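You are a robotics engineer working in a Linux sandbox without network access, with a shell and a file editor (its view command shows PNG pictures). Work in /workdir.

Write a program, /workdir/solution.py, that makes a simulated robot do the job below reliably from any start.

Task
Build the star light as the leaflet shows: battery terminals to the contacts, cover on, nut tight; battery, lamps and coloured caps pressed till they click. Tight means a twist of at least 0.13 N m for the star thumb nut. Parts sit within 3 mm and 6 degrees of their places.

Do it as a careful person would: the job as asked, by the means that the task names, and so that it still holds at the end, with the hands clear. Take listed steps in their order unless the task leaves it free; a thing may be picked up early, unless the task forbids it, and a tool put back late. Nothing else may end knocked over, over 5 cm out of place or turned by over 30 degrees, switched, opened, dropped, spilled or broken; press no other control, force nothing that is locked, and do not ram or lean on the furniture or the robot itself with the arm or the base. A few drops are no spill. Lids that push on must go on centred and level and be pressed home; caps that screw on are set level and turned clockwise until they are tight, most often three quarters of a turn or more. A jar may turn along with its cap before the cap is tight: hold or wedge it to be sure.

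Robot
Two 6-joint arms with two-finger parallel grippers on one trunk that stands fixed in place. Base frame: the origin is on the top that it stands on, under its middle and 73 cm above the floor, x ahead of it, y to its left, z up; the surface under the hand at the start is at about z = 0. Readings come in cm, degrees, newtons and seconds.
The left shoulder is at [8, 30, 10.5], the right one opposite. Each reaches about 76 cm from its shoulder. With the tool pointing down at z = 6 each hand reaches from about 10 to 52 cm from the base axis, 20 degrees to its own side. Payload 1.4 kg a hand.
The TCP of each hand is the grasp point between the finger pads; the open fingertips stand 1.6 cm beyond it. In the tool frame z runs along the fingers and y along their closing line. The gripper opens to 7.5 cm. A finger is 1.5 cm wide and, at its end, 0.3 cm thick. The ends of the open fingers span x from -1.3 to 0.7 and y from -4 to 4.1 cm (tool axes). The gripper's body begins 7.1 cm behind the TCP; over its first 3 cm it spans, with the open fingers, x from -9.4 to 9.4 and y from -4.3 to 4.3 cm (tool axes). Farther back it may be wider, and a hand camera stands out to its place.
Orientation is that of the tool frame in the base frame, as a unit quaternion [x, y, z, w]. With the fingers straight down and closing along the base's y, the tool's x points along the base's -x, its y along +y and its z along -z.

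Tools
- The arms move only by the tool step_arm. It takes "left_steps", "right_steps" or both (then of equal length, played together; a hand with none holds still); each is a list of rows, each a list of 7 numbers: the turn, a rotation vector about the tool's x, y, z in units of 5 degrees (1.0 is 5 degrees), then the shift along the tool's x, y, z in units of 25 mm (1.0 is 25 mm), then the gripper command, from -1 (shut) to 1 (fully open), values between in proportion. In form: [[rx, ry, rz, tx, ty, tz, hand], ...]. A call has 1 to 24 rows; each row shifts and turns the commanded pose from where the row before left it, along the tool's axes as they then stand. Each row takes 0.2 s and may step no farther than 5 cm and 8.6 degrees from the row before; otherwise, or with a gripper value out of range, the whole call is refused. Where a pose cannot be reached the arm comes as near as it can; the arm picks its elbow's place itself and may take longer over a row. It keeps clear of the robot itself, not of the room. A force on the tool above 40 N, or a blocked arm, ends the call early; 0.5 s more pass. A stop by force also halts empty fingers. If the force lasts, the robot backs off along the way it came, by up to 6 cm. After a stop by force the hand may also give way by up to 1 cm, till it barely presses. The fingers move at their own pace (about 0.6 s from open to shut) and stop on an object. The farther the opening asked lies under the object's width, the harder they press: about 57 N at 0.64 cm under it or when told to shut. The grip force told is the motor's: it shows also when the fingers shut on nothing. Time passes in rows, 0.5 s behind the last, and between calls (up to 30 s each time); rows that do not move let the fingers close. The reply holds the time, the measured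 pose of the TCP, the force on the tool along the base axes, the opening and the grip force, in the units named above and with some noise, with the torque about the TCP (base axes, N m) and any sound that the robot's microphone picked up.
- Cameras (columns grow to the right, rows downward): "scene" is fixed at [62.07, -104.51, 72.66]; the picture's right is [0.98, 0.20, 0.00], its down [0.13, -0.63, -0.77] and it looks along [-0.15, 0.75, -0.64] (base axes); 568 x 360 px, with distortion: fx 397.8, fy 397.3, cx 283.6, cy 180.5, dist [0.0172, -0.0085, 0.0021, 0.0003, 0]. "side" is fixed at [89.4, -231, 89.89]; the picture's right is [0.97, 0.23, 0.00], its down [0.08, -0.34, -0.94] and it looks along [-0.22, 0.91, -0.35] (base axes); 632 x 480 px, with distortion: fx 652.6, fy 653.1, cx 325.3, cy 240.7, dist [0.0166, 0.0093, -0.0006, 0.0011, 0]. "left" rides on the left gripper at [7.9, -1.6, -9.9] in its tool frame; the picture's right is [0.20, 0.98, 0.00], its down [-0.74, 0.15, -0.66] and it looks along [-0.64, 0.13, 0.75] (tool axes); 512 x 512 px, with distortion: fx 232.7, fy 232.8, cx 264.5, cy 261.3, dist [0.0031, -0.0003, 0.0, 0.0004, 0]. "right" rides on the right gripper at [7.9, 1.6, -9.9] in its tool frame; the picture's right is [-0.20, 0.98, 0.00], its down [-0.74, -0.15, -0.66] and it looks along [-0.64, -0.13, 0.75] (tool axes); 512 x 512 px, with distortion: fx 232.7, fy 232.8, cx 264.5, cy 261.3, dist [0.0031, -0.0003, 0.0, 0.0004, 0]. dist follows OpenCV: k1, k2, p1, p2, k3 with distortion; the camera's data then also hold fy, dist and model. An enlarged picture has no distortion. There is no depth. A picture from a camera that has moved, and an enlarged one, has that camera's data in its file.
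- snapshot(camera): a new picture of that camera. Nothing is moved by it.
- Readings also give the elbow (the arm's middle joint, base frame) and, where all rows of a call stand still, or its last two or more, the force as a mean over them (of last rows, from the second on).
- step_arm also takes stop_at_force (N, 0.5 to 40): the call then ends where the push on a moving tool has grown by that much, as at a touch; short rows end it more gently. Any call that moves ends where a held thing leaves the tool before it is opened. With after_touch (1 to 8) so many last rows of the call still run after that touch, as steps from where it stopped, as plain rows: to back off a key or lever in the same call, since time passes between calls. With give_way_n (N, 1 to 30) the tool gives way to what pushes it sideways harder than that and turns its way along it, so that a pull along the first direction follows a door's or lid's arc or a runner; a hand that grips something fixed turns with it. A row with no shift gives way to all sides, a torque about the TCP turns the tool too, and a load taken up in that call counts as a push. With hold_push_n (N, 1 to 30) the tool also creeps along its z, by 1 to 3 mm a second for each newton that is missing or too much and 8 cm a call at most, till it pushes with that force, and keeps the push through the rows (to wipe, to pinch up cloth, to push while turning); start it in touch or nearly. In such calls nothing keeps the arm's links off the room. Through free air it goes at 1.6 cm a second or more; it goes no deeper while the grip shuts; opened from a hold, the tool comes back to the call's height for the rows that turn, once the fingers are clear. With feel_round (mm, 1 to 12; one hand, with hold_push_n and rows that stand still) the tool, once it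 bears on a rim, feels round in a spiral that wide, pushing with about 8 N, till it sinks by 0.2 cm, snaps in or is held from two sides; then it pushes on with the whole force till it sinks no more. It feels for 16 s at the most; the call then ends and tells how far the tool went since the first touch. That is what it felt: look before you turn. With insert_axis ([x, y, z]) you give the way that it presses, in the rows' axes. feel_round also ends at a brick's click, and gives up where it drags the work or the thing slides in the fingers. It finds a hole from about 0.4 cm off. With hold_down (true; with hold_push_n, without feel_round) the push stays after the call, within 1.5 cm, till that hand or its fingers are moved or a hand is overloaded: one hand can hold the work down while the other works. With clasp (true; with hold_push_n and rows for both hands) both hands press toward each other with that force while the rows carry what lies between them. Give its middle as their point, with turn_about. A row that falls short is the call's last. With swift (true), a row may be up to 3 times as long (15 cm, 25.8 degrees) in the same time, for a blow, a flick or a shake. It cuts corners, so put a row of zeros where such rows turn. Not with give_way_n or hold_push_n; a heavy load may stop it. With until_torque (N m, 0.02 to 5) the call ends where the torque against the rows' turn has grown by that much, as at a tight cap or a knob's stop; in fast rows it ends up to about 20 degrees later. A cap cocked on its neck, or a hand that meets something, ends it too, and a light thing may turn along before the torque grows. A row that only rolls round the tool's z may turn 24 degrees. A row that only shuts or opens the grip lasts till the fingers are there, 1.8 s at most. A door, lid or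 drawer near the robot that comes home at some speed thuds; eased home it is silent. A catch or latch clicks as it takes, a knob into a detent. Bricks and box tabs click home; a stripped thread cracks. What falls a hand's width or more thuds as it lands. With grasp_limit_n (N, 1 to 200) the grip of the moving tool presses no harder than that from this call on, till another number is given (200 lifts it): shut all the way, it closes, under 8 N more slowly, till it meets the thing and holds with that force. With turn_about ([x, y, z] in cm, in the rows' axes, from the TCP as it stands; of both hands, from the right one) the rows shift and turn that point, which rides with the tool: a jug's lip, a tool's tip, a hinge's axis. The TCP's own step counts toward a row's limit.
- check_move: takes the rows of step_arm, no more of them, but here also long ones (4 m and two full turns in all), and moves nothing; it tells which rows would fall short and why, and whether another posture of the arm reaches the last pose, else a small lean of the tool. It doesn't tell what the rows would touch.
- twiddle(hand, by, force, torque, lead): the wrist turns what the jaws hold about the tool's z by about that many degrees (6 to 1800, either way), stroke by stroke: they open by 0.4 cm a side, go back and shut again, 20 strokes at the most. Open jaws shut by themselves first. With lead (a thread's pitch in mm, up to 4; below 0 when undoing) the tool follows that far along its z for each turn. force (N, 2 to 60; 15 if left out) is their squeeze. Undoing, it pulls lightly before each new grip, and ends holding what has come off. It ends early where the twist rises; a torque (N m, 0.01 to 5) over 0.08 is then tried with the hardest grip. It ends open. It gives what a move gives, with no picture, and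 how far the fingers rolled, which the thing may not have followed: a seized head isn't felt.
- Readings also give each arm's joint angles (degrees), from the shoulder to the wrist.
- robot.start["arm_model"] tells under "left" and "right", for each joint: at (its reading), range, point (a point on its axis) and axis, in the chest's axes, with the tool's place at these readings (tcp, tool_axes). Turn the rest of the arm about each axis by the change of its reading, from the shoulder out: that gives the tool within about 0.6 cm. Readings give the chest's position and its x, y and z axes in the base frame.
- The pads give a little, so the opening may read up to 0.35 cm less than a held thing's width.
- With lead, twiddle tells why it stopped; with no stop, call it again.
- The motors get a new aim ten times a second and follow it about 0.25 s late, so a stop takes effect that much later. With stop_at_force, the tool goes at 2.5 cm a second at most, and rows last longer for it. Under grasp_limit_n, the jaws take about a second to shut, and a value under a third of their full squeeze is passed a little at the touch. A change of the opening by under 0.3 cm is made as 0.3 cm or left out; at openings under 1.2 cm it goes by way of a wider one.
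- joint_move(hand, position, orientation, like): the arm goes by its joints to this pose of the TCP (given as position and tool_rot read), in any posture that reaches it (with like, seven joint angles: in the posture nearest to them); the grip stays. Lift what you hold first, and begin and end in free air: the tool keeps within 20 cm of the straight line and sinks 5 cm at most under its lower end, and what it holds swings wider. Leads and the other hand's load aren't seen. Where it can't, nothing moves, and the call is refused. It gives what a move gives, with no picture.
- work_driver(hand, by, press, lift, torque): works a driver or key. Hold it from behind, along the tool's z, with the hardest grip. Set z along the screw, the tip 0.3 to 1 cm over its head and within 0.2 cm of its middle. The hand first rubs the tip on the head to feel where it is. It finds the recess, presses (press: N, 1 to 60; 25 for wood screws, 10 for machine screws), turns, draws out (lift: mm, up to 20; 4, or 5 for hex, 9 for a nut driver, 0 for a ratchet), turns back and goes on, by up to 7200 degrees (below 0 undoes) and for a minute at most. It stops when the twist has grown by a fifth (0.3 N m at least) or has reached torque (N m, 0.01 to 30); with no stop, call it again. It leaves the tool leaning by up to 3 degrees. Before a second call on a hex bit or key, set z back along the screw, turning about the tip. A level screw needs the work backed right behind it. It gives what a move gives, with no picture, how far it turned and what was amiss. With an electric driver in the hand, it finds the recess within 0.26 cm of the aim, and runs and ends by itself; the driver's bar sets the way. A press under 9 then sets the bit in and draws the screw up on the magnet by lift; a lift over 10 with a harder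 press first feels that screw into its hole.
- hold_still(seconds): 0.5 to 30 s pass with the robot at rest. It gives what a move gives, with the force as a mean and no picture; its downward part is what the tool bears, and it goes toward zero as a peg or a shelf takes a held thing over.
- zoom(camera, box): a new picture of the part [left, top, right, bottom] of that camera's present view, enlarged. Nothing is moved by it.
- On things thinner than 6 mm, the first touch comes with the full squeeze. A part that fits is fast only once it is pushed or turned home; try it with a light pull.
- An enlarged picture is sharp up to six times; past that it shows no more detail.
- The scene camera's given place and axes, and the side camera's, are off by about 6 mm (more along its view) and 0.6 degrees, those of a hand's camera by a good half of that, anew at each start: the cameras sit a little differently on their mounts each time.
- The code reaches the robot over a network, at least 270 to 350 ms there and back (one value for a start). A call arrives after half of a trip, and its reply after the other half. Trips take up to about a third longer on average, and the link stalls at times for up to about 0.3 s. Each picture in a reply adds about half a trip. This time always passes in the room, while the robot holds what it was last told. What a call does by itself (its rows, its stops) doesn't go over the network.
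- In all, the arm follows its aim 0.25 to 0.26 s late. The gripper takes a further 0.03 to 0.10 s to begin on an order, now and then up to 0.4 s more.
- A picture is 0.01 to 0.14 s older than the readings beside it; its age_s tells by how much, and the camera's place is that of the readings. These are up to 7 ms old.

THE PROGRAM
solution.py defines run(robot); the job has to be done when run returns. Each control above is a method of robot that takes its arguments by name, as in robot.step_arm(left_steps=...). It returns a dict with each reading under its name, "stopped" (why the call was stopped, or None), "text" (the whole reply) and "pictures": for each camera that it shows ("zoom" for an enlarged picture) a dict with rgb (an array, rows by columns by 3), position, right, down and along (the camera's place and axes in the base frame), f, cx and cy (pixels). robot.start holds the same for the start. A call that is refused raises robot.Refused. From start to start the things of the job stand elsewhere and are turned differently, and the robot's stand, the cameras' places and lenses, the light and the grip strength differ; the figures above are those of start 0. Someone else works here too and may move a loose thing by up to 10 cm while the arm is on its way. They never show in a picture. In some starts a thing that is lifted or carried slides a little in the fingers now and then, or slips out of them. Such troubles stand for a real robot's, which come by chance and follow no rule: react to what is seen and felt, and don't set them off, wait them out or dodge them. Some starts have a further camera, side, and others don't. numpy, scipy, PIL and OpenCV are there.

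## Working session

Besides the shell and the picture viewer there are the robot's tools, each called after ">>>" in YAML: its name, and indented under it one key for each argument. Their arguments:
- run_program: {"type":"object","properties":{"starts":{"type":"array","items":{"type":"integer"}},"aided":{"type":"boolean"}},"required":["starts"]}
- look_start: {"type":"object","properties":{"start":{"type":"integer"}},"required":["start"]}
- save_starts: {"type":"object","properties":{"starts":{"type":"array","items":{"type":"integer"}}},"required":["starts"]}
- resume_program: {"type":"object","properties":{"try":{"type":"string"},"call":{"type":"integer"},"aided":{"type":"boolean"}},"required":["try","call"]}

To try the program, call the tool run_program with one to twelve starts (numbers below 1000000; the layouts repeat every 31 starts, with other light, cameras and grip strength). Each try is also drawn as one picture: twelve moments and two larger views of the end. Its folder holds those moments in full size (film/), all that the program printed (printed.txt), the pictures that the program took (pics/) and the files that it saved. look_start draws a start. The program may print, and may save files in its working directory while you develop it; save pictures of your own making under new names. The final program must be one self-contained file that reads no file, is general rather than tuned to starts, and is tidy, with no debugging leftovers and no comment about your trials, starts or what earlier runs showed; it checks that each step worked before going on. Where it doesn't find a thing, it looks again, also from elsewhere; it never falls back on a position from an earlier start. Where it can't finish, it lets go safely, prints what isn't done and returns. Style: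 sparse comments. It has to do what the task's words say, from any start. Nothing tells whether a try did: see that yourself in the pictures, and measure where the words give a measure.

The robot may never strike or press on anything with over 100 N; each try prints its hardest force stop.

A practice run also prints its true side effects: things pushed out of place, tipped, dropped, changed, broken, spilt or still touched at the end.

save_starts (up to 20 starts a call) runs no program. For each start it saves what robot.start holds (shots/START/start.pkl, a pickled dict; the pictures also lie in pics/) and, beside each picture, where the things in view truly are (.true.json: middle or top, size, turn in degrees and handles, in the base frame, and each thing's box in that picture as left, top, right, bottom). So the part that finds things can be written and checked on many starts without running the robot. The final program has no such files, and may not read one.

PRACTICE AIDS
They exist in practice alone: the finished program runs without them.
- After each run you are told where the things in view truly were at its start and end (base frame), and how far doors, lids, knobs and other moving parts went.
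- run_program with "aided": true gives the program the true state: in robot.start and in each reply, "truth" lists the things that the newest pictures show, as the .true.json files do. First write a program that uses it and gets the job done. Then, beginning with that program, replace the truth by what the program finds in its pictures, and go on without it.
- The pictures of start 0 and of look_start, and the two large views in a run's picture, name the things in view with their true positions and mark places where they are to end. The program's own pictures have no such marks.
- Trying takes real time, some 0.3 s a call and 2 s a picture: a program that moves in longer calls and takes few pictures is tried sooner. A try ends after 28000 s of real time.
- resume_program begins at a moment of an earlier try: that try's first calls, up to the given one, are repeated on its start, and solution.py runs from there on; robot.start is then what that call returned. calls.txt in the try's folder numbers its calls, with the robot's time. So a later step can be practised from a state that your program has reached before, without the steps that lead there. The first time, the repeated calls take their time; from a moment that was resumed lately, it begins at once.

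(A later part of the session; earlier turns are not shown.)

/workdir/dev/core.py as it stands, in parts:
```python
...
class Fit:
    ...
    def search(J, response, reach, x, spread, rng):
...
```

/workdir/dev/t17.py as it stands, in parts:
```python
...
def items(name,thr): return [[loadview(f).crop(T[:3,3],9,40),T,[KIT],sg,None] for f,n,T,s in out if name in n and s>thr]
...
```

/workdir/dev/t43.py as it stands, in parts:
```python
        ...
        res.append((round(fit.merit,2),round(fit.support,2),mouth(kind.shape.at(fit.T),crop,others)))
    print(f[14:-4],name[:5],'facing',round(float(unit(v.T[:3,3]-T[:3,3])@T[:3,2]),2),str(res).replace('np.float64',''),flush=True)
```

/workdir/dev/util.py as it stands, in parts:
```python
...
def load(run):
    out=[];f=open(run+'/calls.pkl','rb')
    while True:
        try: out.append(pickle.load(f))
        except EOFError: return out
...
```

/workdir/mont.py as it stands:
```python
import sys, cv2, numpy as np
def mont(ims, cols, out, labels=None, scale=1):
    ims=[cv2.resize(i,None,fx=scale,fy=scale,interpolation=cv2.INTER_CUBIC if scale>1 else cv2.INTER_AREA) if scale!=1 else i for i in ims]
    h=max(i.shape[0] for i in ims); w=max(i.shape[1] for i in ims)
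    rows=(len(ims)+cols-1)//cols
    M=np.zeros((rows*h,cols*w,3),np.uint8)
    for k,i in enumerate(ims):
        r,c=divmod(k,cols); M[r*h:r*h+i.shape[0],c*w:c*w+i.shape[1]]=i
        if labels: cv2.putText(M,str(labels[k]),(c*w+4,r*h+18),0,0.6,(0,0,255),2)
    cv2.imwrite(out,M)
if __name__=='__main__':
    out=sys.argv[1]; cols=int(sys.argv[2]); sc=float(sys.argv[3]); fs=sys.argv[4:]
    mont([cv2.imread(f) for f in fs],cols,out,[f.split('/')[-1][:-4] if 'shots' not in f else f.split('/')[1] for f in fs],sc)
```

```bash
cd /workdir; cat > dev/t75.py <<'E'
import sys,glob,re
for d in sorted(glob.glob('/workdir/runs/0*_start*')):
    n=int(d.split('/')[-1][:3])
    if n<int(sys.argv[1]): continue
    try: L=open(d+'/log.txt').read().split('\n')
    except: continue
    out={};kind=None;last=0;tw=[]
    for i,l in enumerate(L):
        m=re.search(r'bring (\w+)( cap)?',l)
        if m: kind='cap' if m.group(2) else m.group(1);last=0
        m=re.search(r'press (\d+) ',l)
        if m: last=int(m.group(1))
        if 'is not home' in l: out.setdefault(kind,[]).append('X')
        if 'heard snap' in l:
            m=re.search(r'press (\d+) \[.*?\] \[(.*?)\]',L[i+1])
            out.setdefault(kind,[]).append(m.group(1) if m else f'({last})')
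        m=re.search(r'(twist|stroke \[.*?\]) \[(.*?)\]',l)
        if m: tw.append(m.group(1)[0]+m.group(2).split()[2])
    if out.get('cap'): print(d.split('/')[-1],*[k[0]+':'+','.join(v) for k,v in out.items()],'|',len(tw),*tw[-5:])
E
python3 dev/t75.py 26; sed -n '/    def send/,/    def push/p' src/e_arm.py
```

```text
030_start1 b:17 l:17,17,24,10,10 c:10,30,10,10,24 | 14 s0.02 s-0.32 t0.05 t0.27 t0.36
030_start14 b:10 l:24,17,24,17,17 c:10,17,24,10,24 | 13 s0.07 s0.04 s-0.2 t0.12 t0.31
030_start21 b:17 l:24,17,24,30,24 c:24,17,24,10,17 | 13 s0.08 s0.06 s-0.22 t0.16 t0.36
030_start4 b:10 l:24,17,30,(30),24,10 c:10,10,24,10,10 | 13 s0.03 s0.08 s-0.3 t0.09 t0.33
033_start10 b:24 l:17,17,24,17,30 c:24,17,24,17,30 | 13 s0.05 s0.06 s-0.25 t0.07 t0.33
033_start2 b:17 l:17,17,17,10,24 c:10,24,10,17,24 | 13 s0.06 s0.05 s-0.24 t0.05 t0.32
033_start26 b:17 l:17,30,10,30,17 c:10,24,24,24,17 | 14 s0.11 s-0.34 t0. t0.27 t0.42
033_start29 b:17 l:(30),X,30,17,24,17 c:17,17,17,17,24 | 14 s0.04 s-0.3 t0.01 t0.28 t0.38
039_start38 b:17 l:24,30,24,24,24 c:17,17,10,30,17 | 14 s0.08 s-0.33 t0.03 t0.18 t0.4
039_start44 b:X,X,17 l:24,24,17,24,24 c:17,17,10,30,24 | 13 s0.08 s0.05 s-0.38 t0.03 t0.31
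039_start46 b:17 l:30,X,30,24,24,24,10 c:24,17,24,10,17 | 13 s0.09 s0.12 s-0.21 t0.06 t0.32
039_start47 b:10 l:24,24,17,17,17 c:24,24,10,24,24 | 13 s0.06 s0.07 s-0.25 t0.08 t0.29
039_start48 b:17 l:17,10,10,17,30 c:24,24,17,10,24 | 13 s0.07 s0.06 s-0.35 t0.03 t0.29
039_start51 b:17 l:24,30,24,30,30 c:17,24,17,17,24 | 13 s0.05 s0.08 s-0.22 t0.07 t0.32
039_start58 b:(0) l:17,10,10,30,24 c:30,24,10,10,24 | 13 s0.07 s0.05 s-0.29 t0.07 t0.39
044_start124 b:24 l:30,24,24,(24),X,10,30 c:17,24,24,17,30 | 13 s0.08 s0.03 s-0.27 t0.07 t0.34
044_start125 b:17 l:24,24,10,17,30 c:10,17,17,24,24 | 13 s0.06 s0.07 s-0.24 t0.11 t0.36
044_start126 b:10 l:24,24,30,24,17 c:24,10,17,X,30,24 | 14 s0.09 s-0.32 t-0.04 t0.23 t0.38
044_start127 b:(0) l:24,10,17,24,17 c:24,30,24,17,10 | 13 s0.07 s0.05 s-0.24 t0.12 t0.34
044_start128 b:(0) l:17,(30),X,10,17,10 c:30,24,17,10,24 | 14 s0.03 s-0.27 t0.07 t0.26 t0.42
044_start130 b:17 l:24,24,X,24,24,17 c:17,24,17,17,30 | 13 s0.09 s0.09 s-0.14 t0.19 t0.3
044_start133 b:17 l:17,17,24,24,10 c:24,17,10,17,24 | 14 s0.06 s-0.38 t-0.01 t0.24 t0.32
044_start134 b:(24) l:30,17,10,24,17 c:17,17,10,17,17 | 13 s0.08 s0.03 s-0.19 t0.16 t0.29
044_start135 b:17 l:17,24,10,17,10 c:17,17,24,17,17 | 13 s0.07 s0.08 s-0.29 t0.08 t0.32
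044_start136 b:17 l:30,30,17,24,24 c:10,24,17,24,10 | 13 s0.06 s0.04 s-0.34 t0.02 t0.29
044_start138 b:17 l:17,30,24,10,24 c:24,10,24,10,24 | 13 s0.09 s0.07 s-0.25 t0.03 t0.29
    def send(self, steps, **options):
        """Plays steps (shift and turn in the tool's axes); returns why they were stopped, if they were."""
        grip = float(np.clip(2 * self.opening / FULL_OPEN - 1, -1, 1))
        rows = [[*map(float, np.r_[step[3:] / 5, step[:3] / 2.5]), grip] for step in np.asarray(steps, float)]
        for first in range(0, len(rows), 24):
            self.reply = self.call("step_arm", **{f"{self.side}_steps": rows[first:first + 24]}, **options)
            self.at_rest = False
            if stopped := self.reply.get("stopped"):
                return stopped
        return None

    def rest(self):
        """Waits for the wrist, which creeps on after a move, and reads the pose anew."""
        if not self.at_rest:
            self.reply, self.at_rest = self.call("hold_still", seconds=0.5), True

    def follow(self, path, speed=4.4, **options):
        """Follows a path of joint angles from where the arm is, easing in and out; speed in cm a row."""
        path = self.motor_joints(np.vstack([self.q, path]))
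        poses = forward(self.base, path)[0]
        steps = untwist(inv(poses[:-1]) @ poses[1:])
        time = np.r_[0, np.cumsum(np.maximum(norm(steps[:, :3]) / speed, norm(steps[:, 3:]) / 7.8) + 1e-6)]
        n = int(np.ceil(time[-1] + min(time[-1], 1.7)))
        pace = np.minimum(np.minimum(np.arange(1, n + 1), np.arange(n, 0, -1)) / 2.5, 1)
        marks = np.r_[0, np.cumsum(pace)] / pace.sum() * time[-1]
        poses = forward(self.base, np.array([np.interp(marks, time, a) for a in path.T]).T)[0]
        return self.send(untwist(inv(poses[:-1]) @ poses[1:]), **options)

    def go(self, T, speed=2.0, **options):
        return self.follow(self.line(self.T, T)[1:], speed, **options)

    def aim(self, T, point, **options):
        """Takes a point of the tool to where it is at the pose T; a turn within the wrist's play is left out."""
        now = self.T
        if norm(untwist(inv(now) @ T)[3:]) < 1.3:
            T = pose(now[:3, :3], apply(T, point) - now[:3, :3] @ point)
        return self.go(T, **options)

    def dip(self, T, point, depth, **options):
        """Takes a point of the tool down through its place at the pose T and `depth` beyond.

        The wrist, whose joints have the most play, stays at rest, and the way down is made by the shoulder alone.
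        """
        goal, joint = apply(T, point), np.eye(6)

        def swung(height):
            q = self.q + np.outer(np.linspace(-3, 3, 121), joint[1])
            return q[np.abs(apply(self.tool(q), point)[:, 2] - height).argmin()]

        self.rest()
        for _ in range(6):
            miss = (apply(self.tool(swung(goal[2])), point) - goal) * (1, 1, 0)
            log('  dip', miss, self.miss(T, point)[2].round(2))  #DBG
            if norm(miss) < 0.045:
                break
            per_degree = apply(self.tool(self.q + joint[:3]), point) - apply(self.T, point)
            if stopped := self.follow(self.q - np.linalg.solve(per_degree.T, miss) @ joint[:3], 0.12, **options):
                return stopped
        return self.follow(swung(goal[2] - depth), 0.3, **options)

    def miss(self, T, point):
        return apply(self.T, point) - apply(T, point)

    def set_opening(self, opening, **options):
        self.opening = opening
        return self.send(np.zeros((1, 6)), **options)

    def push(self, force, rows=6, slide=(0, 0, 0), **options):
```

```bash
cd /workdir; F='lower\|  dip \|CHECKP\|fingers'; sed -n 118,146p runs/044_start124/log.txt | sed 's/np.float64//g; s/  */ /g' | grep -v "$F" | cut -c1-170; echo; sed -n 474,530p runs/044_start128/log.txt | sed 's/np.float64//g; s/  */ /g' | grep -v "$F" | cut -c1-190
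```

```text
[159 311s] dip [-0.04 0.06 -0. ] 0.5
[160 312s] dip [ 0.04 0.07 -0. ] 0.47
[161 314s] dip [0.08 0.06 0. ] 0.41
[162 315s] dip [ 0.01 -0.02 -0. ] 0.23
[163 317s] sink 0.6 [-0.07 -0.02 0.81] 0.84 [ 0.2 -0.7 1.2]
[164 318s] dipped [-0.07 -0.03 0.28] 0.3 [ 0. -0.1 0.7]
[165 320s] sunk [-0.06 -0.03 0.12] 0.24 [ 0.5 -0.3 4.4]
[170 324s] sight 0.77 650 [-0.04 0.07 -0.15 -0.21 0.3 0.16]
[170 324s] sits cover 0.89 0.89 [-0.06 -0.01 -0.02 -1.55 0.13 0.89]
[170 324s] CHOOSE nut [2.64]
[174 330s] confirm nut 0.63 0.64 [-0.03 -0.13 -0.01 0.02 -0.08 0.48] [-29.79 8.51 1.6 ] [0. 0. 1.]
[174 330s] plan nut 2.2 open 3.96 width 2.36 True tool z [ 0. 0. -1.] y [-1. 0.05 -0. ] [ 0.13 0.04 0.02 0.13 -0.04 -1.27]
[181 342s] at grip [-0.04 0.05 -0. ] [-0.23 0.12 -0.22] [3.7 5.5 1. ]
[182 343s] closed 2.26 2.36 21.3 [-0.13 0.12 0.03]
[183 346s] STOP step_arm stopped in row 4 (right hand): the held thing left the tool; the commanded pose is now the measured one
[183 346s] bring nut [7.61 9.98] [-0.01 0. -1. ]
[185 351s] TROUBLE the nut slipped out
[190 357s] survey [ 20.99 16.83 66.43 81.74 89.84 -105.45] ['nut']
[193 362s] survey [ 22.57 17.53 65.35 82.12 90.25 -43.92] ['nut']
[194 362s] confirm lamp 0.65 0.71 [ 0.22 0.08 0.22 -0.53 -0.56 -0.04] [-19.38 16.91 1.45] [-1. 0.03 0.01]

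[674 1178s] confirm blue cap 0.87 0.87 [ 0.21 -0.03 -0.05 0.54 1.26 0.05] [ 30.15 -13.1 2.53] [-0.97 -0.25 -0.01]
[674 1178s] plan blue cap 5.4 open 5.43 width 3.83 True tool z [ 0.4 -0.61 -0.68] y [0.9 0.4 0.17] [-0.01 0.09 0.05 0.41 -1.6 0.41]
[681 1188s] at grip [-0.53 -0.56 -0.22] [ 0.22 -1.08 -0.34] [ 6.4 -1. 0.5]
[682 1191s] closed 3.76 3.83 15.7 [ 0.05 -0.19 0.17]
[683 1192s] bring blue cap [1.73 3.9 ] [-0.38 0.58 -0.72]
[684 1195s] STOP step_arm stopped in row 5 (right hand): the held thing left the tool; the commanded pose is now the measured one
[684 1195s] TROUBLE stopped on the way: stopped in row 5 (right hand): the held thing left the tool; the commanded pose is now the measured one
[688 1201s] survey [-24.19 17.26 80.65 67.53 88.84 71.18] ['blue cap']
[689 1201s] cand blue cap [30.43 -8.62 2.37] blue cap 0.66 1
[689 1201s] CHOOSE blue cap [12.63 1.78 14.91]
[693 1212s] confirm blue cap 0.43 0.5 [ 0.1 -0.23 -0.01 1.32 0.09 -0.01] [29.64 -8.83 2.72] [-1. 0. -0.]
[693 1212s] plan blue cap 1.7 open 5.43 width 3.83 True tool z [ 0.57 0.52 -0.64] y [-0.67 0.74 0. ] [-0.02 0.25 0.03 2.13 -0.22 1.77]
[699 1222s] at grip [ 0.08 0.04 -0.03] [-0.87 -0.38 -0.74] [ 0.7 -0.4 2. ]
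[700 1224s] closed 4.62 3.83 17.0 [ 0.12 0.04 -0.03]
[700 1224s] TROUBLE the blue cap was not gripped
[703 1229s] CHOOSE blue cap [11.74 3.59 14.73]
[707 1236s] cand battery [30.56 -4.74 2.29] battery 0.83 0
[708 1236s] confirm blue cap 0.46 0.49 [ 0.15 0.04 0.05 -4.36 -0.06 -0.05] [29.65 -8.88 2.68] [-1. -0. -0.01]
[708 1236s] plan blue cap 4.3 open 5.43 width 3.83 True tool z [ 0.34 0.57 -0.75] y [-0.73 0.66 0.17] [ 0.01 -0.12 -0.04 -3.28 0.92 -3.85]
[717 1252s] at grip [-0.09 0.01 -0.01] [-0.55 -0.11 -0.33] [-5.9 2.3 0. ]
[718 1254s] closed 4.65 3.83 16.9 [0.06 0.08 0.12]
[718 1254s] TROUBLE the blue cap was not gripped
[721 1258s] CHOOSE yellow cap [11.68 5.54 14.69]
[725 1267s] confirm yellow cap 0.72 0.76 [ 0.04 0.07 0.12 -1.05 0.22 -0.09] [19.07 11.43 2.74] [-1. -0. -0.01]
[725 1267s] plan yellow cap 11.5 open 5.43 width 3.83 False tool z [ 0.33 0.25 -0.91] y [-0.28 -0.9 -0.34] [ 0.09 -0.05 0.15 -0.01 -0.63 0.04]
[729 1276s] at grip [ 0.08 -0.07 -0.09] [-0.47 -0.05 -0.37] [-5.7 -1.6 -1. ]
[730 1279s] closed 3.7 3.83 16.7 [ 0.34 0.17 -0.02]
[731 1280s] set down yellow cap 6.0 [19. -5. 2.81] [-1. 0. 0.] [ 0.22 -0.23 -0.95] [-0.98 -0.17 0. ]
[737 1292s] CHOOSE yellow cap [ 1.8 5.96 14.81]
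[741 1298s] confirm yellow cap 0.84 0.84 [ 0.11 -0.22 -0.18 0.96 -0.02 0.01] [18.75 -4.87 2.7 ] [-1. 0. 0.]
[741 1298s] plan yellow cap 1.6 open 5.43 width 3.83 True tool z [-0.11 0.7 -0.71] y [-0.99 -0.16 -0. ] [-0.13 0.25 0.13 0.68 -0.06 0.68]
```

```bash
cd /workdir; ls runs/044_start128/ | grep "d06[89]\|d07" | grep jpg | tr '\n' ' '; F='lower\|  dip \|CHECKP\|fingers'; sed -n 530,640p runs/044_start128/log.txt | sed 's/np.float64//g; s/  */ /g' | grep "blue\|pink\|TROUBLE\|closed\|at grip" | cut -c1-190; python3 mont.py m.png 3 0.8 runs/044_start128/d0693_confirm.jpg runs/044_start128/d0708_confirm.jpg $(ls runs/044_start128/d07[5-9]*_confirm.jpg | head -4)
```

```text
d0689_found.jpg d0693_confirm.jpg d0708_confirm.jpg d0725_confirm.jpg d0741_confirm.jpg d0752_hand.jpg d0754_sight.jpg d0774_sight.jpg d0774_sits.jpg d0784_sight.jpg d0784_sits.jpg d0788_confirm.jpg [746 1307s] at grip [-0.01 -0.04 0.07] [-0.41 0.62 -0.65] [ 0.4 -0.6 0.9]
[747 1309s] closed 3.8 3.83 17.0 [ 0.05 -0.03 0.09]
[784 1359s] CHOOSE pink cap [ 5.97 14.93]
[788 1366s] confirm pink cap 0.76 0.76 [ 0.13 -0.16 0.23 0.73 0.97 0.12] [28.12 14.99 2.35] [-1. 0.04 -0.01]
[788 1366s] plan pink cap 15.7 open 4.28 width 3.83 True tool z [ 0.79 0.13 -0.6 ] y [0.11 0.93 0.34] [ 0.24 0.15 -0.17 0.24 -1.1 0.2 ]
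[797 1380s] at grip [0.44 0.57 0.67] [-1.37 -1.35 1.89] [9. 1.9 4.9]
[797 1380s] TROUBLE the fingers did not get down to the pink cap
[799 1383s] CHOOSE blue cap [ 5.89 19.46]
[803 1390s] confirm blue cap 0.38 0.44 [-0.4 0.02 -0.06 -2.67 0.09 -0.03] [29.7 -8.87 3.23] [-1. -0. -0.01]
[803 1390s] plan blue cap 8.0 open 5.43 width 3.83 True tool z [ 0.54 0.56 -0.63] y [-0.8 0.58 -0.17] [ -0.04 -0.05 0.05 1.23 -0.69 -11.94]
[810 1401s] at grip [ 0.02 -0.01 0.04] [ 0.03 -0.29 0.07] [-0.6 0.4 1.9]
[811 1403s] closed 3.7 3.83 16.2 [ 0.18 -0.03 -0. ]
[812 1405s] bring blue cap [0.68 3.68] [ 0.63 -0.11 -0.77]
[816 1413s] in hand blue cap 0.52 0.33 [ 0.69 -0.01 0.04 0.42 0.08 -0.02] at [ 0.49 -0.01 0.94]
[816 1413s] bring blue cap [inf inf] [0.99 0.14 0.04]
[816 1413s] set down blue cap 2.4 [ 22. -10. 2.81] [-1. 0. 0.] [ 0.14 -0.02 -0.99] [-1. -0. 0.]
[821 1424s] CHOOSE blue cap [ 1.66 19.55]
[825 1430s] confirm blue cap 0.89 0.89 [ 0.09 -0.29 -0.18 -0.45 -0.02 -0.02] [21.68 -9.88 2.73] [-1. -0. 0.]
[825 1430s] plan blue cap 1.4 open 5.43 width 3.83 True tool z [-0.13 0.7 -0.71] y [-0.98 -0.18 0. ] [-0.13 0.31 0.14 -0.45 -0.07 -0.45]
[829 1437s] at grip [ 0.09 -0. 0.03] [ 0.33 0.2 -0.48] [-0.5 -0.4 2.8]
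[830 1440s] closed 3.83 3.83 16.4 [ 0.08 0.08 -0.05]
[831 1441s] bring blue cap [0.8 3.8] [ 0.69 -0.11 -0.71]
[835 1449s] in hand blue cap 0.79 0.71 [0.19 0.01 0.09 0.63 1.29 0.05] at [0.01 0.01 0.67]
[854 1472s] sits blue cap 0.73 0.58 [ 0.02 -0.01 0.18 -0.98 -0.79 0.18]
[866 1487s] sits blue cap 0.72 0.57 [ 0.03 -0.01 0.09 -0.38 -0.38 0.74]
[866 1487s] CHECKPOINT ['blue cap']
[866 1487s] CHOOSE pink cap [19.93]
[870 1499s] confirm pink cap 0.85 0.85 [ 0.23 0.14 0.29 -5.55 0.83 0.05] [27.79 14.89 2.25] [-1. 0.05 -0.02]
[875 1509s] CHECKPOINT ['blue cap']
[878 1512s] survey [ -7.74 23.25 85.63 26.48 89.01 104.35] ['pink cap']
```

View /workdir/m.png

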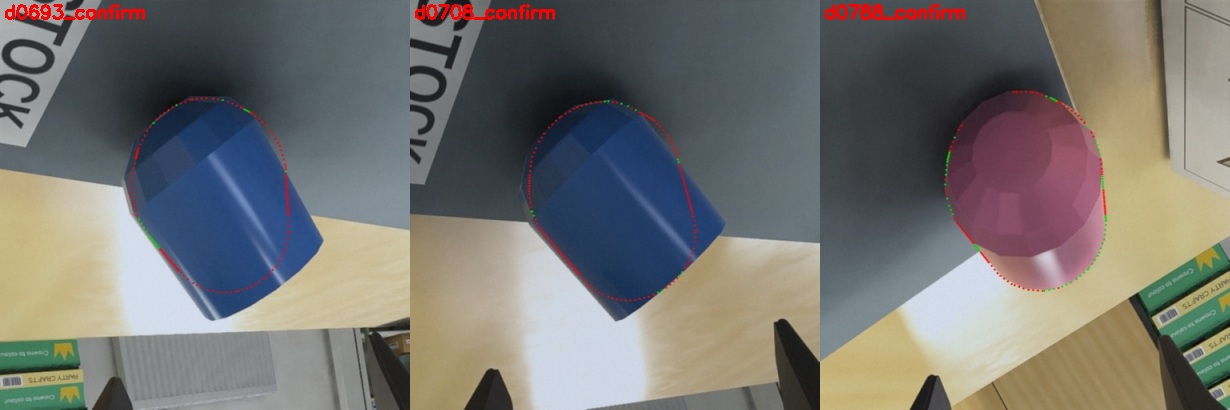

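```bash
cd /workdir; cat src/i_find.py; sed -n 120,200p src/f_parts.py
```

```text
# ----------------------------------------------------------- finding parts

SPOTS = np.c_[grid(np.arange(-52, 55, 3), np.arange(-33, 24, 3)).T, np.ones(36 * 19)]
SURE = 0.36


class Finder(Bench):
    """Keeps track of where the loose parts lie."""

    def loose(self):
        return [part for part in self.parts if part.body and part.place is None and part is not self.held]

    def missing(self):
        return [part for part in self.parts if not part.body and part is not self.held]

    def close_up(self, kind, point):
        return self.arm.zoom(point, 2 * kind.radius + 5)

    def confirm(self, part):
        """Takes a close look at a part where it was last seen; forgets it if it is gone.

        From a flat angle the look can't follow a big move, but shows how wrong the arm is about the table's height.
        """
        kind, others, T = part.kind, self.scenery(part), part.body.T
        view = self.close_up(kind, part.body.p)
        flat, scale = view.steepness(part.body.p) < 0.6, 40 / kind.radius ** 0.8
        stayed = refit(kind, T, [view], others, self.ground, (16, 8, 4, 3), 0.2, 2.5, scale, 0.25 if flat else 0.04)
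        moved = stayed if stayed.merit > 0.75 else identify(kind, view, part.body.p, others, self.ground)
        fit, part.body = moved if moved.merit > max(stayed.merit + 0.08, SURE - 0.04) else stayed, None
        log('confirm', kind.name, round(stayed.merit, 2), round(moved.merit, 2), untwist(inv(T) @ fit.T), fit.T[:3, 3], fit.T[2, :3]); dump(view, 'confirm', [kind.shape.at(fit.T)], others, start=T, kind=kind.name)  #DBG
        jumped = norm(fit.T[:3, 3] - T[:3, 3]) > 1.2 or angle_between(fit.T[:3, 2], T[:3, 2]) > 25
        if fit.merit < 0.22 or flat and jumped and fit is not stayed:
            return False
        seen = refit(kind, fit.T, [view], others, self.ground, (6, 4, 3), 0.1, 2, 1.4 * scale).T
        self.sag = seen[2, 3] - T[2, 3] if flat and fit is stayed else 0.0
        part.put(shift(z=-self.sag) @ seen)
        return True

    def examine(self, view, focus=None):
        """Checks the known parts against a picture, and looks closely at what may be a missing or moved one."""
        seen = []
        for part in self.loose():
            others = self.scenery(part)
            near = view.scale(part.body.p) > 5.5 and view.steepness(part.body.p) > 0.4
            if near and likeness(part.body, view, others)[0] > 0.75:
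                fit = refit(part.kind, part.body.T, [view], others, self.ground, (10, 5, 3), 0.3, 8, 14)
                if fit.merit > SURE - 0.06 and norm(fit.T[:3, 3] - part.body.p) < 0.7 or self.confirm(part):
                    seen.append(part)
        found, tried = candidates(view, {part.kind for part in self.parts}, self.scenery(), self.ground), []
        for kind, point in found:
            wanted = any(part.kind is kind for part in self.missing()) or focus is not None and norm(point - focus) < 9
            known = any(norm((point - part.body.p)[:2]) < part.kind.radius for part in self.parts if part.body)
            if not wanted or known or view.steepness(point) < 0.4 or any(norm(point - other) < 1 for other in tried):
                continue
            if identify(kind, view, point, self.scenery(), self.ground).merit < 0.2:
                continue
            tried.append(point)
            close = self.close_up(kind, point)
            fit = max((identify(rival, close, place, self.scenery(), self.ground) for rival, place in found
                       if norm(place - point) < 2.5), key=lambda fit: fit.merit)
            unseen = [part for part in self.missing() + self.loose() if part.kind is fit.kind and part not in seen]
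            log('cand', kind.name, point, fit.kind.name, round(fit.merit, 2), len(unseen))  #DBG
            doubt = 0.025 * sum(norm((point - spot)[:2]) < 1.5 for spot in self.empty_spots)
            if unseen and fit.merit > SURE + doubt + 0.05 * (fit.kind is not LAMP):
                part = min(unseen, key=lambda part: norm(part.body.p - point) if part.body else 0)
                if not part.body or fit.merit > 0.55:
                    part.put(fit.T)
                    seen.append(part)
                    dump(close, 'found', [part.body], self.scenery(part))  #DBG

    def survey(self, enough, looks=16):
        """Looks round, from ever new places, until `enough` holds."""
        arm, times = self.arm, np.zeros(len(SPOTS))
        if self.lookouts is None:
            targets = [np.array([x, y, 1]) for x in (-34, -22, 0, 22, 36) for y in (-16, -4, 8, 16)]
            self.lookouts = np.vstack([self.viewpoints(target, (22, 27, 33), 42) for target in targets])
        choices = self.lookouts[::len(self.lookouts) // 1500 + 1]
        sight = np.clip((self.in_sight(choices, SPOTS) - 5) / 2, 0, 1)
        steep = unit(apply(arm.tool(choices), arm.mount[:3, 3])[:, None] - SPOTS)[..., 2]
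        sight *= np.clip((steep - 0.45) / 0.35, 0, 1)
        for _ in range(looks):
            if enough():
                return
            worth = sum(self.whereabouts(part) for part in self.missing()) * 0.25 ** times
            k = np.argmax(sight @ worth / (150 + effort(choices, arm.q)))
            self.travel(arm.tool(choices[k]))
            view = arm.snapshot()
            if self.star is STAR:
                self.calibration.add(view, self.bodies())
            log('survey', choices[k], [p.kind.name for p in self.missing()])  #DBG
            self.examine(view)
            times += sight[k]
            sight[effort(choices, choices[k]) < 20] = 0

    @staticmethod
    def whereabouts(part):
        """How likely a missing part is to lie at each spot: first of all near where it was last seen."""
        off_mat = norm(np.maximum(np.abs(SPOTS[:, :2] - (0, 1)) - (34, 16), 0))
        weight = np.where(np.abs(SPOTS[:, 0]) > 15, 1, 0.15) / (1 + (off_mat / 8) ** 3)
        if part.last_seen is not None:
            weight = 0.4 * part.searched * weight + 1 / (1 + (norm((SPOTS - part.last_seen)[:, :2]) / 9) ** 4)
        return weight / weight.sum()

def terrain(ground, xy, radius):
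    """The usual height under a disc, and the way downhill if there is a step in it."""
    a = np.arange(40) * 2.4
    around = radius * np.sqrt(np.arange(40) / 39)[:, None] * np.c_[np.cos(a), np.sin(a)]
    heights = lookup(ground, xy + around)
    downhill = unit(np.r_[(heights.mean() - heights) @ around, 0]) if np.ptp(heights) > 0.3 else None
    return float(np.median(heights)), downhill


def is_level(ground, kind, T):
    return terrain(ground, T[:2, 3], kind.radius)[1] is None


def mouth(cap, view, others):
    """How clearly the inner rim shows, by which a cap's open end differs from its dome."""
    places, normals, contrast, origin = outline(cap, view, others, 3)
    if not (inner := origin[:, 0] == 1).any():
        return 0.0
    response = edge_response(view, view.project(places[inner]), normals[inner], contrast[inner], 3, 1)
    return inner.mean() * max(nearest_edges(response, 3)[1].mean() - 0.2, 0)


def rated(fit, kind, views, others):
    body = kind.shape.at(fit.T)
    agreement = np.mean([likeness(body, view, others)[1] for view in views] or 0)
    support = crispness(body, views[0], others) ** 2 if kind is LAMP and views else fit.support
    fit.kind, fit.merit = kind, (support * agreement) ** 0.5
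    if kind in CAPS.values() and views:
        fit.merit += mouth(body, views[0], others)
    return fit


def refit(kind, T, views, others, ground, reaches=(12, 6, 4, 3), spread=0.5, turn=12.0, scale=22, height=0.04):
    """Fits a part that lies on the ground near the pose T."""
    views = [crop for view in views if (crop := view.crop(T[:3, 3], 2 * kind.radius + 5, scale))]
    height, lean = (height, 0.7) if is_level(ground, kind, T) else (0.2, min(turn, 10.0))
    fit = Fit(kind.shape.at(T), views, others, [spread, spread, height, lean, lean, turn],
              reaches=reaches, slack=0.06, step=4, shaded=kind is LAMP)
    return rated(fit, kind, views, others)


def identify(kind, view, point, others, ground):
    """The best of all ways in which a part may lie where the view shows its middle, or a lamp's dome."""
    scale, pixel, fits = 31 / kind.radius ** 0.8, view.project(point), []
    level, downhill = terrain(ground, point[:2], kind.radius + 0.3)
    leans = [np.eye(3)] if downhill is None else rot(np.cross(Z, downhill), np.array([0, 20, 48]))
    spots = (0 * Z, 0.9 * Z) if kind is LAMP else (0 * Z,)
    for rest, lean, spot in itertools.product(kind.rests, leans, spots):
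        for yaw in kind.yaws(rest, 30):
            R = lean @ rot(Z, yaw) @ rot(rest.axis, rest.angle)
            low, seen = level - (kind.skin @ R[2]).min(), R @ spot
            T = kind.lying(R, (view.onto(pixel, low + seen[2])[0] - seen)[:2], ground)
            beside_wall = T[2, 3] > low + 1.5
            T[:3, 3] = view.onto(pixel, (low if beside_wall else min(T[2, 3], low + 0.5)) + seen[2])[0] - seen
            fits.append(refit(kind, T, [view], others, ground, (20, 10, 5, 3), 0.25 * kind.radius + 0.2, 15, scale))
    fits.sort(key=lambda fit: -fit.merit)
    return max((refit(kind, fit.T, [view], others, ground, (10, 5, 4, 3), 0.2, 6, 1.5 * scale) for fit in fits[:6]),
               key=lambda fit: fit.merit)


def between_fingers(kind, start, view, others):
    """Fits a held part near the pose `start`; a big slip is believed only where it shows clearly."""
    pads = view.hand[0].T @ pose(rot(Y, -36), PADS)

    def fitted(T, reaches, sigma, scale):
        crop = view.crop(T[:3, 3], 2 * kind.radius + 4, scale / kind.radius ** 0.7)
        fit = Fit(kind.shape.at(T), [crop], others, sigma, pads, reaches, step=4, shaded=kind is LAMP)
        return rated(fit, kind, [crop], others)

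    firm = np.array([0.25, 0.06, 0.04 * kind.radius ** 0.5, 0.6, 1, 0.6])
    fit = fitted(start, (20, 10, 6, 4, 3), firm, 50)
    log('in hand', kind.name, round(fit.merit, 2), round(fit.support, 2), fit.move, 'at', (inv(view.hand[0].T) @ fit.T)[:3, 3])  #DBG
    if fit.merit < 0.6 and kind is not LAMP:
        turns = [pads @ pose(rot(axis, angle)) @ inv(pads) @ start for axis in (X, Y, Z) for angle in (-25, 25)]
        slipped = max((fitted(T, (24, 12, 6, 4, 3), [0.5, 0.1, 0.3, 7, 15, 7], 35) for T in [start] + turns),
                      key=lambda fit: fit.merit)
        slipped = fitted(slipped.T, (6, 4, 3), 2 * firm, 50)
        log('   or', round(slipped.merit, 2), round(slipped.support, 2), untwist(inv(pads) @ slipped.T @ inv(start) @ pads))  #DBG
        fit = slipped if slipped.merit > max(fit.merit + 0.17, 0.45) else fit
    if kind in CAPS.values():
```

```bash
cd /workdir; sed -n 1,84p src/f_parts.py | sed -n '/^class Kind/,/^LAMP/p'; cat dev/t71.py; cat dev/util.py | head -60; python3 - <<'E'
import pickle,sys
sys.path.insert(0,'/workdir/dev')
import core
d=pickle.load(open('/workdir/runs/044_start128/d0693_confirm.pkl','rb'))
print(type(d), d.keys() if isinstance(d,dict) else [type(x) for x in d])
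E
```

```text
class Kind:
    """A sort of part: shape, main colours, ways to lie, the force to hold it with and points to pinch it at."""

    def __init__(self, name, solids, colours, rests, squeeze, spine=(0 * Z,), is_round=True):
        self.name, self.shape, self.colours, self.is_round = name, Body(solids), colours, is_round
        self.rests, self.squeeze, self.spine = [Rest(*rest) for rest in rests], squeeze, np.array(spine)
        self.spins = pose(rot(Z, np.arange(0, 360, 10))) if is_round else np.eye(4)[None]
        self.skin = np.vstack([skin(solid.points, 0.5) for solid in solids])
        self.radius = norm(self.shape.points).max()
        self.grips, self.widths, self.grip_costs = np.zeros((0, 4, 4)), np.zeros(0), np.zeros(0)

    def add_grips(self, closings, depths, heights=(None,), cost=0.0):
        """Tool poses, in the part's frame, that close along a direction.

        The pads meet it `depth` beyond the TCP, at a height on its z or else where it is widest.
        """
        for closing, (i, height), (j, depth) in itertools.product(closings, enumerate(heights), enumerate(depths)):
            extent = self.shape.points @ closing
            touched = [self.shape.points[np.abs(extent - end) < 0.02].mean(0) for end in (extent.min(), extent.max())]
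            middle = np.mean(touched, 0) if height is None else height * Z
            angles = np.r_[0:360:15, 130, 140, 220, 230] if cost == 0 else np.r_[0:360:15]
            angles = angles[:1] if self.is_round and abs(closing[2]) > 0.99 else angles
            frame = swing(Y, closing) if closing[1] > -0.99 else rot(Z, 180)
            self.grips = np.vstack([self.grips, pose(frame @ rot(Y, angles), middle) @ shift(z=-depth)])
            self.widths = np.r_[self.widths, np.full(len(angles), np.ptp(extent))]
            self.grip_costs = np.r_[self.grip_costs, np.full(len(angles), cost + 0.4 * i + 0.8 * j)]
        return self

    def add_places(self, points, tip, hover, entry, inside):
        """Its places on the star and the point of it that leads.

        Then heights over a place: to line up at, where it may first meet a rim, and under which it has gone in.
        """
        self.places, self.tip = [shift(*point) for point in points], np.array(tip, float)
        self.hover, self.entry, self.inside = hover, entry, inside
        return self

    def lying(self, R, xy, ground):
        """The pose in which the part, turned so, comes to bear on the ground."""
        points = self.skin @ R.T + (*xy, 0)
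        return pose(R, (*xy, (lookup(ground, points) - points[:, 2]).max()))

    def yaws(self, rest, step):
        return [0] if self.is_round and rest.angle % 180 == 0 else range(0, 360, step)

    def layings(self, xy, ground, step):
        """Ways to lay it down, the best first: a cost, the pose to let go in and the pose it comes to rest in."""
        ways = [(12 * rest.turns + (3 + abs(lean) / 15) * (lean != 0), rest, lean)
                for rest in self.rests for lean in {0, rest.lean / 2, -rest.lean / 2, rest.lean, -rest.lean}]
        for cost, rest, lean in sorted(ways, key=lambda way: way[0]):
            for yaw in self.yaws(rest._replace(angle=rest.angle + lean), step):
                yield cost, *(self.lying(rot(Z, yaw) @ rot(rest.axis, rest.angle + a), xy, ground) for a in (lean, 0))

    def tools(self, P, grips):
        """Tool poses for some grips on the part at the pose P: a row for each, a round part spun about its axis."""
        level = np.arctan2(P[2, 1], P[2, 0]) / DEG if self.is_round and abs(P[2, 2]) < 0.97 else 0.0
        return P @ pose(rot(Z, level)) @ self.spins @ grips[:, None]

    def faces(self, closing):
        """For closing directions in the part's frame, the nearest ones along which pads lie flat on it."""
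        if self.is_round:
            return np.stack([unit(closing * (1, 1, 0)), np.where(closing < 0, -1, 1) * Z], -2)
        return np.where(closing < 0, -1, 1)[..., None] * np.eye(3)

    def width(self, closing):
        return np.ptp(closing @ self.shape.points.T, axis=-1)

    def settled(self, in_hand, width):
        """The part's pose in the tool's frame once the fingers have closed to this width and turned it to suit."""
        faces = self.faces(in_hand[1, :3])
        face = faces[np.argmin(np.abs(self.width(faces) - 0.1 - width) + angle_between(faces, in_hand[1, :3]) / 60)]
        if abs(self.width(face) - 0.1 - width) > 0.25:
            return in_hand
        return pose(swing(in_hand[:3, :3] @ face, Y) @ in_hand[:3, :3], in_hand[:3, 3])


def askew(directions, axes, angle):
    return [rot(axis, sign * angle) @ d for d in directions for axis in axes for sign in (1, -1)]
from t52 import *
run='/workdir/runs/'+sys.argv[1];p=np.array(eval(sys.argv[2]));calls=load(run);P=pics(run)
st=pickle.load(open(sorted(glob.glob(run+'/cp*.pkl'))[0],'rb'));stand=STAND.at(inv(st['arm']['kit']))
ground=np.zeros(CELLS,np.float32)
for b in (STAR,BOARD,KEEP_OUT,stand): stamp(ground,b)
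ims=[];others=[STAR,BOARD,stand]
for c in calls:
    if c[1]=='snapshot':
        r=rebuild(run,calls,P,c[0])
        if r is None: continue
        v=r[0];px=v.project(p)
        if not v.inside(px,10) or v.scale(p)<3: continue
        if cast(v.hand,v.T[:3,3],v.rays(px[None]))[0][0]>=0: continue
        cand=[q for k,q in candidates(v,[LAMP],others,ground) if norm(q-p)<3]
        f=identify(LAMP,v,cand[0] if cand else p+.8*Z,others,ground)
        print(c[0],'scale',round(v.scale(p),1),'steep',round(v.steepness(p),2),cand,round(f.merit,2),f.T[:3,3],f.T[:3,2])
        cr=v.crop(p,12,60);im=cv2.resize(u8(cr),(240,240),interpolation=cv2.INTER_CUBIC);cv2.putText(im,str(c[0]),(1,14),0,.5,(0,0,255));ims.append(im)
ims=ims[:18]
while len(ims)%6: ims.append(ims[0]*0)
cv2.imwrite('/workdir/m.png',np.vstack([np.hstack(ims[i:i+6]) for i in range(0,len(ims),6)]))
import sys,json,glob,pickle,time
sys.path[:0]=['/workdir/dev','/workdir']
from core import *
import core
from mont import mont
np.set_printoptions(suppress=True,linewidth=200,precision=2)
def loadpic(p):
    c=json.load(open(p[:-4]+'.json'));c['rgb']=cv2.imread(p)[:,:,::-1].copy();return c
def load(run):
    out=[];f=open(run+'/calls.pkl','rb')
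    while True:
        try: out.append(pickle.load(f))
        except EOFError: return out
def draw(v,bodies,others=(),sc=1,col=(0,0,255),step=5,im=None):
    if im is None: im=cv2.resize(u8(v),None,fx=sc,fy=sc,interpolation=cv2.INTER_CUBIC if sc>=1 else cv2.INTER_AREA)
    for b in bodies:
        P,n,c,_=outline(b,v,list(others),step)
        if not len(P): continue
        f,w=nearest_edges(edge_response(v,v.project(P),n,c,3,1.1),3);w=w/(1+(f/1.2)**2)**2
        for p,ww in zip((v.project(P)+.5)*sc-.5,w): cv2.circle(im,tuple(np.rint(p*16).astype(int)),10,(0,220,0) if ww>.25 else col,-1,cv2.LINE_AA,4)
    return im
def bundle(make,key,items,free,reaches=(6,4,3,3),psig=.2):
    """items: [view,T,others,sigma,frame or None]; refines PRM[key][free] and poses"""
    n=len(free);P=core.PRM[key]
    X0=[it[1].copy() for it in items]
    for L in reaches:
        S=make();dS=[]
        for j in free: P[j]+=1e-3;dS.append(np.vstack([s.points for s in make()]));P[j]-=1e-3
        V0=np.vstack([s.points for s in S]);off=np.cumsum([0]+[len(s.points) for s in S]);B=[]
        for v,T,o,sg,F in items:
            pl,nn,c,src=outline(Body(S,T),v,o,4);F=pose(p=T[:3,3]) if F is None else F
            J=edge_jacobian(v,pl,nn,F);k,ia,ib=src[:,:3].astype(int).T;t=src[:,3:]
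            K=np.array([((((d-V0)[off[k]+ia]*(1-t)+(d-V0)[off[k]+ib]*t)@T[:3,:3].T@F[:3,:3])*J[:,:3]).sum(1)*1e3 for d in dS]).T
            B.append((J,K,*nearest_edges(edge_response(v,v.project(pl),nn,c,L,1+L/24),L),F))
        x=np.zeros(n+6*len(items))
        for it in range(6):
            H=np.zeros((len(x),)*2);g=np.zeros(len(x));H[:n,:n]=np.eye(n)/psig**2;q=[]
            for i,(J,K,d,w,F) in enumerate(B):
                ix=np.r_[0:n,n+6*i:n+6*i+6];M=np.c_[K,J];r=d-M@x[ix];W=w/(1+(r/max(1,L/(2+it)))**2)**2
                H[np.ix_(ix,ix)]+=M.T@(M*W[:,None]);g[ix]+=M.T@(W*d);e=untwist(inv(F)@items[i][1]@inv(X0[i])@F);s=np.array(items[i][3])
                H[ix[n:],ix[n:]]+=9/s**2;g[ix[n:]]-=9*e/s**2;q.append(W.mean())
            x=np.linalg.solve(H,g)
        for a,j in enumerate(free): P[j]+=x[a]
        for i,it in enumerate(items): F=B[i][4];it[1]=F@twist(x[n+6*i:n+6*i+6])@inv(F)@it[1]
    print(key,np.round(P,3).tolist(),'support',np.round(np.mean(q),2))
GAIN=pickle.load(open('/workdir/dev/gain.pkl','rb'))
def u8(v): return np.clip(v.rgb[:,:,::-1],0,255).astype(np.uint8)
def loadview(f):
    d=pickle.load(open(f,'rb'));v=View.__new__(View)
    if 'png' in d: d['rgb']=cv2.imdecode(d['png'],1)[:,:,::-1]
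    v.rgb,v.T,v.f,v.centre=(d['rgb']*GAIN.get(os.path.dirname(f),1)).astype(np.float32),d['T'],d['f'],d['centre'];v.size=np.array(v.rgb.shape[1::-1])
    v.hand=[Body(hand_solids(d.get('gap',7.5)),d['tool'])] if d['tool'] is not None else [];v.d=d
    return v
def kind_of(name):
    if 'cap' in name: return CAPS[name.split()[0]]
    return {'push-in lamp':LAMP,'star thumb nut':NUT,'block battery':BATTERY,'star battery cover':COVER}.get(name)
def true_kit(run):
    s=int(run.split('start')[1].split('/')[0].split('_')[0])%31
    return pose(rot(Z,-45),{13:(39.04,-21.76,0),17:(35.54,-25.26,0),27:(39.04,-21.76,0),28:(39.04,-21.76,0)}.get(s,(42.54,-18.26,0)))
G0=stamp(np.zeros(CELLS,np.float32),KIT)
<class 'dict'> dict_keys(['start', 'kind', 'png', 'T', 'f', 'centre', 'tool', 'gap', 'gain', 'bodies', 'parts'])
```

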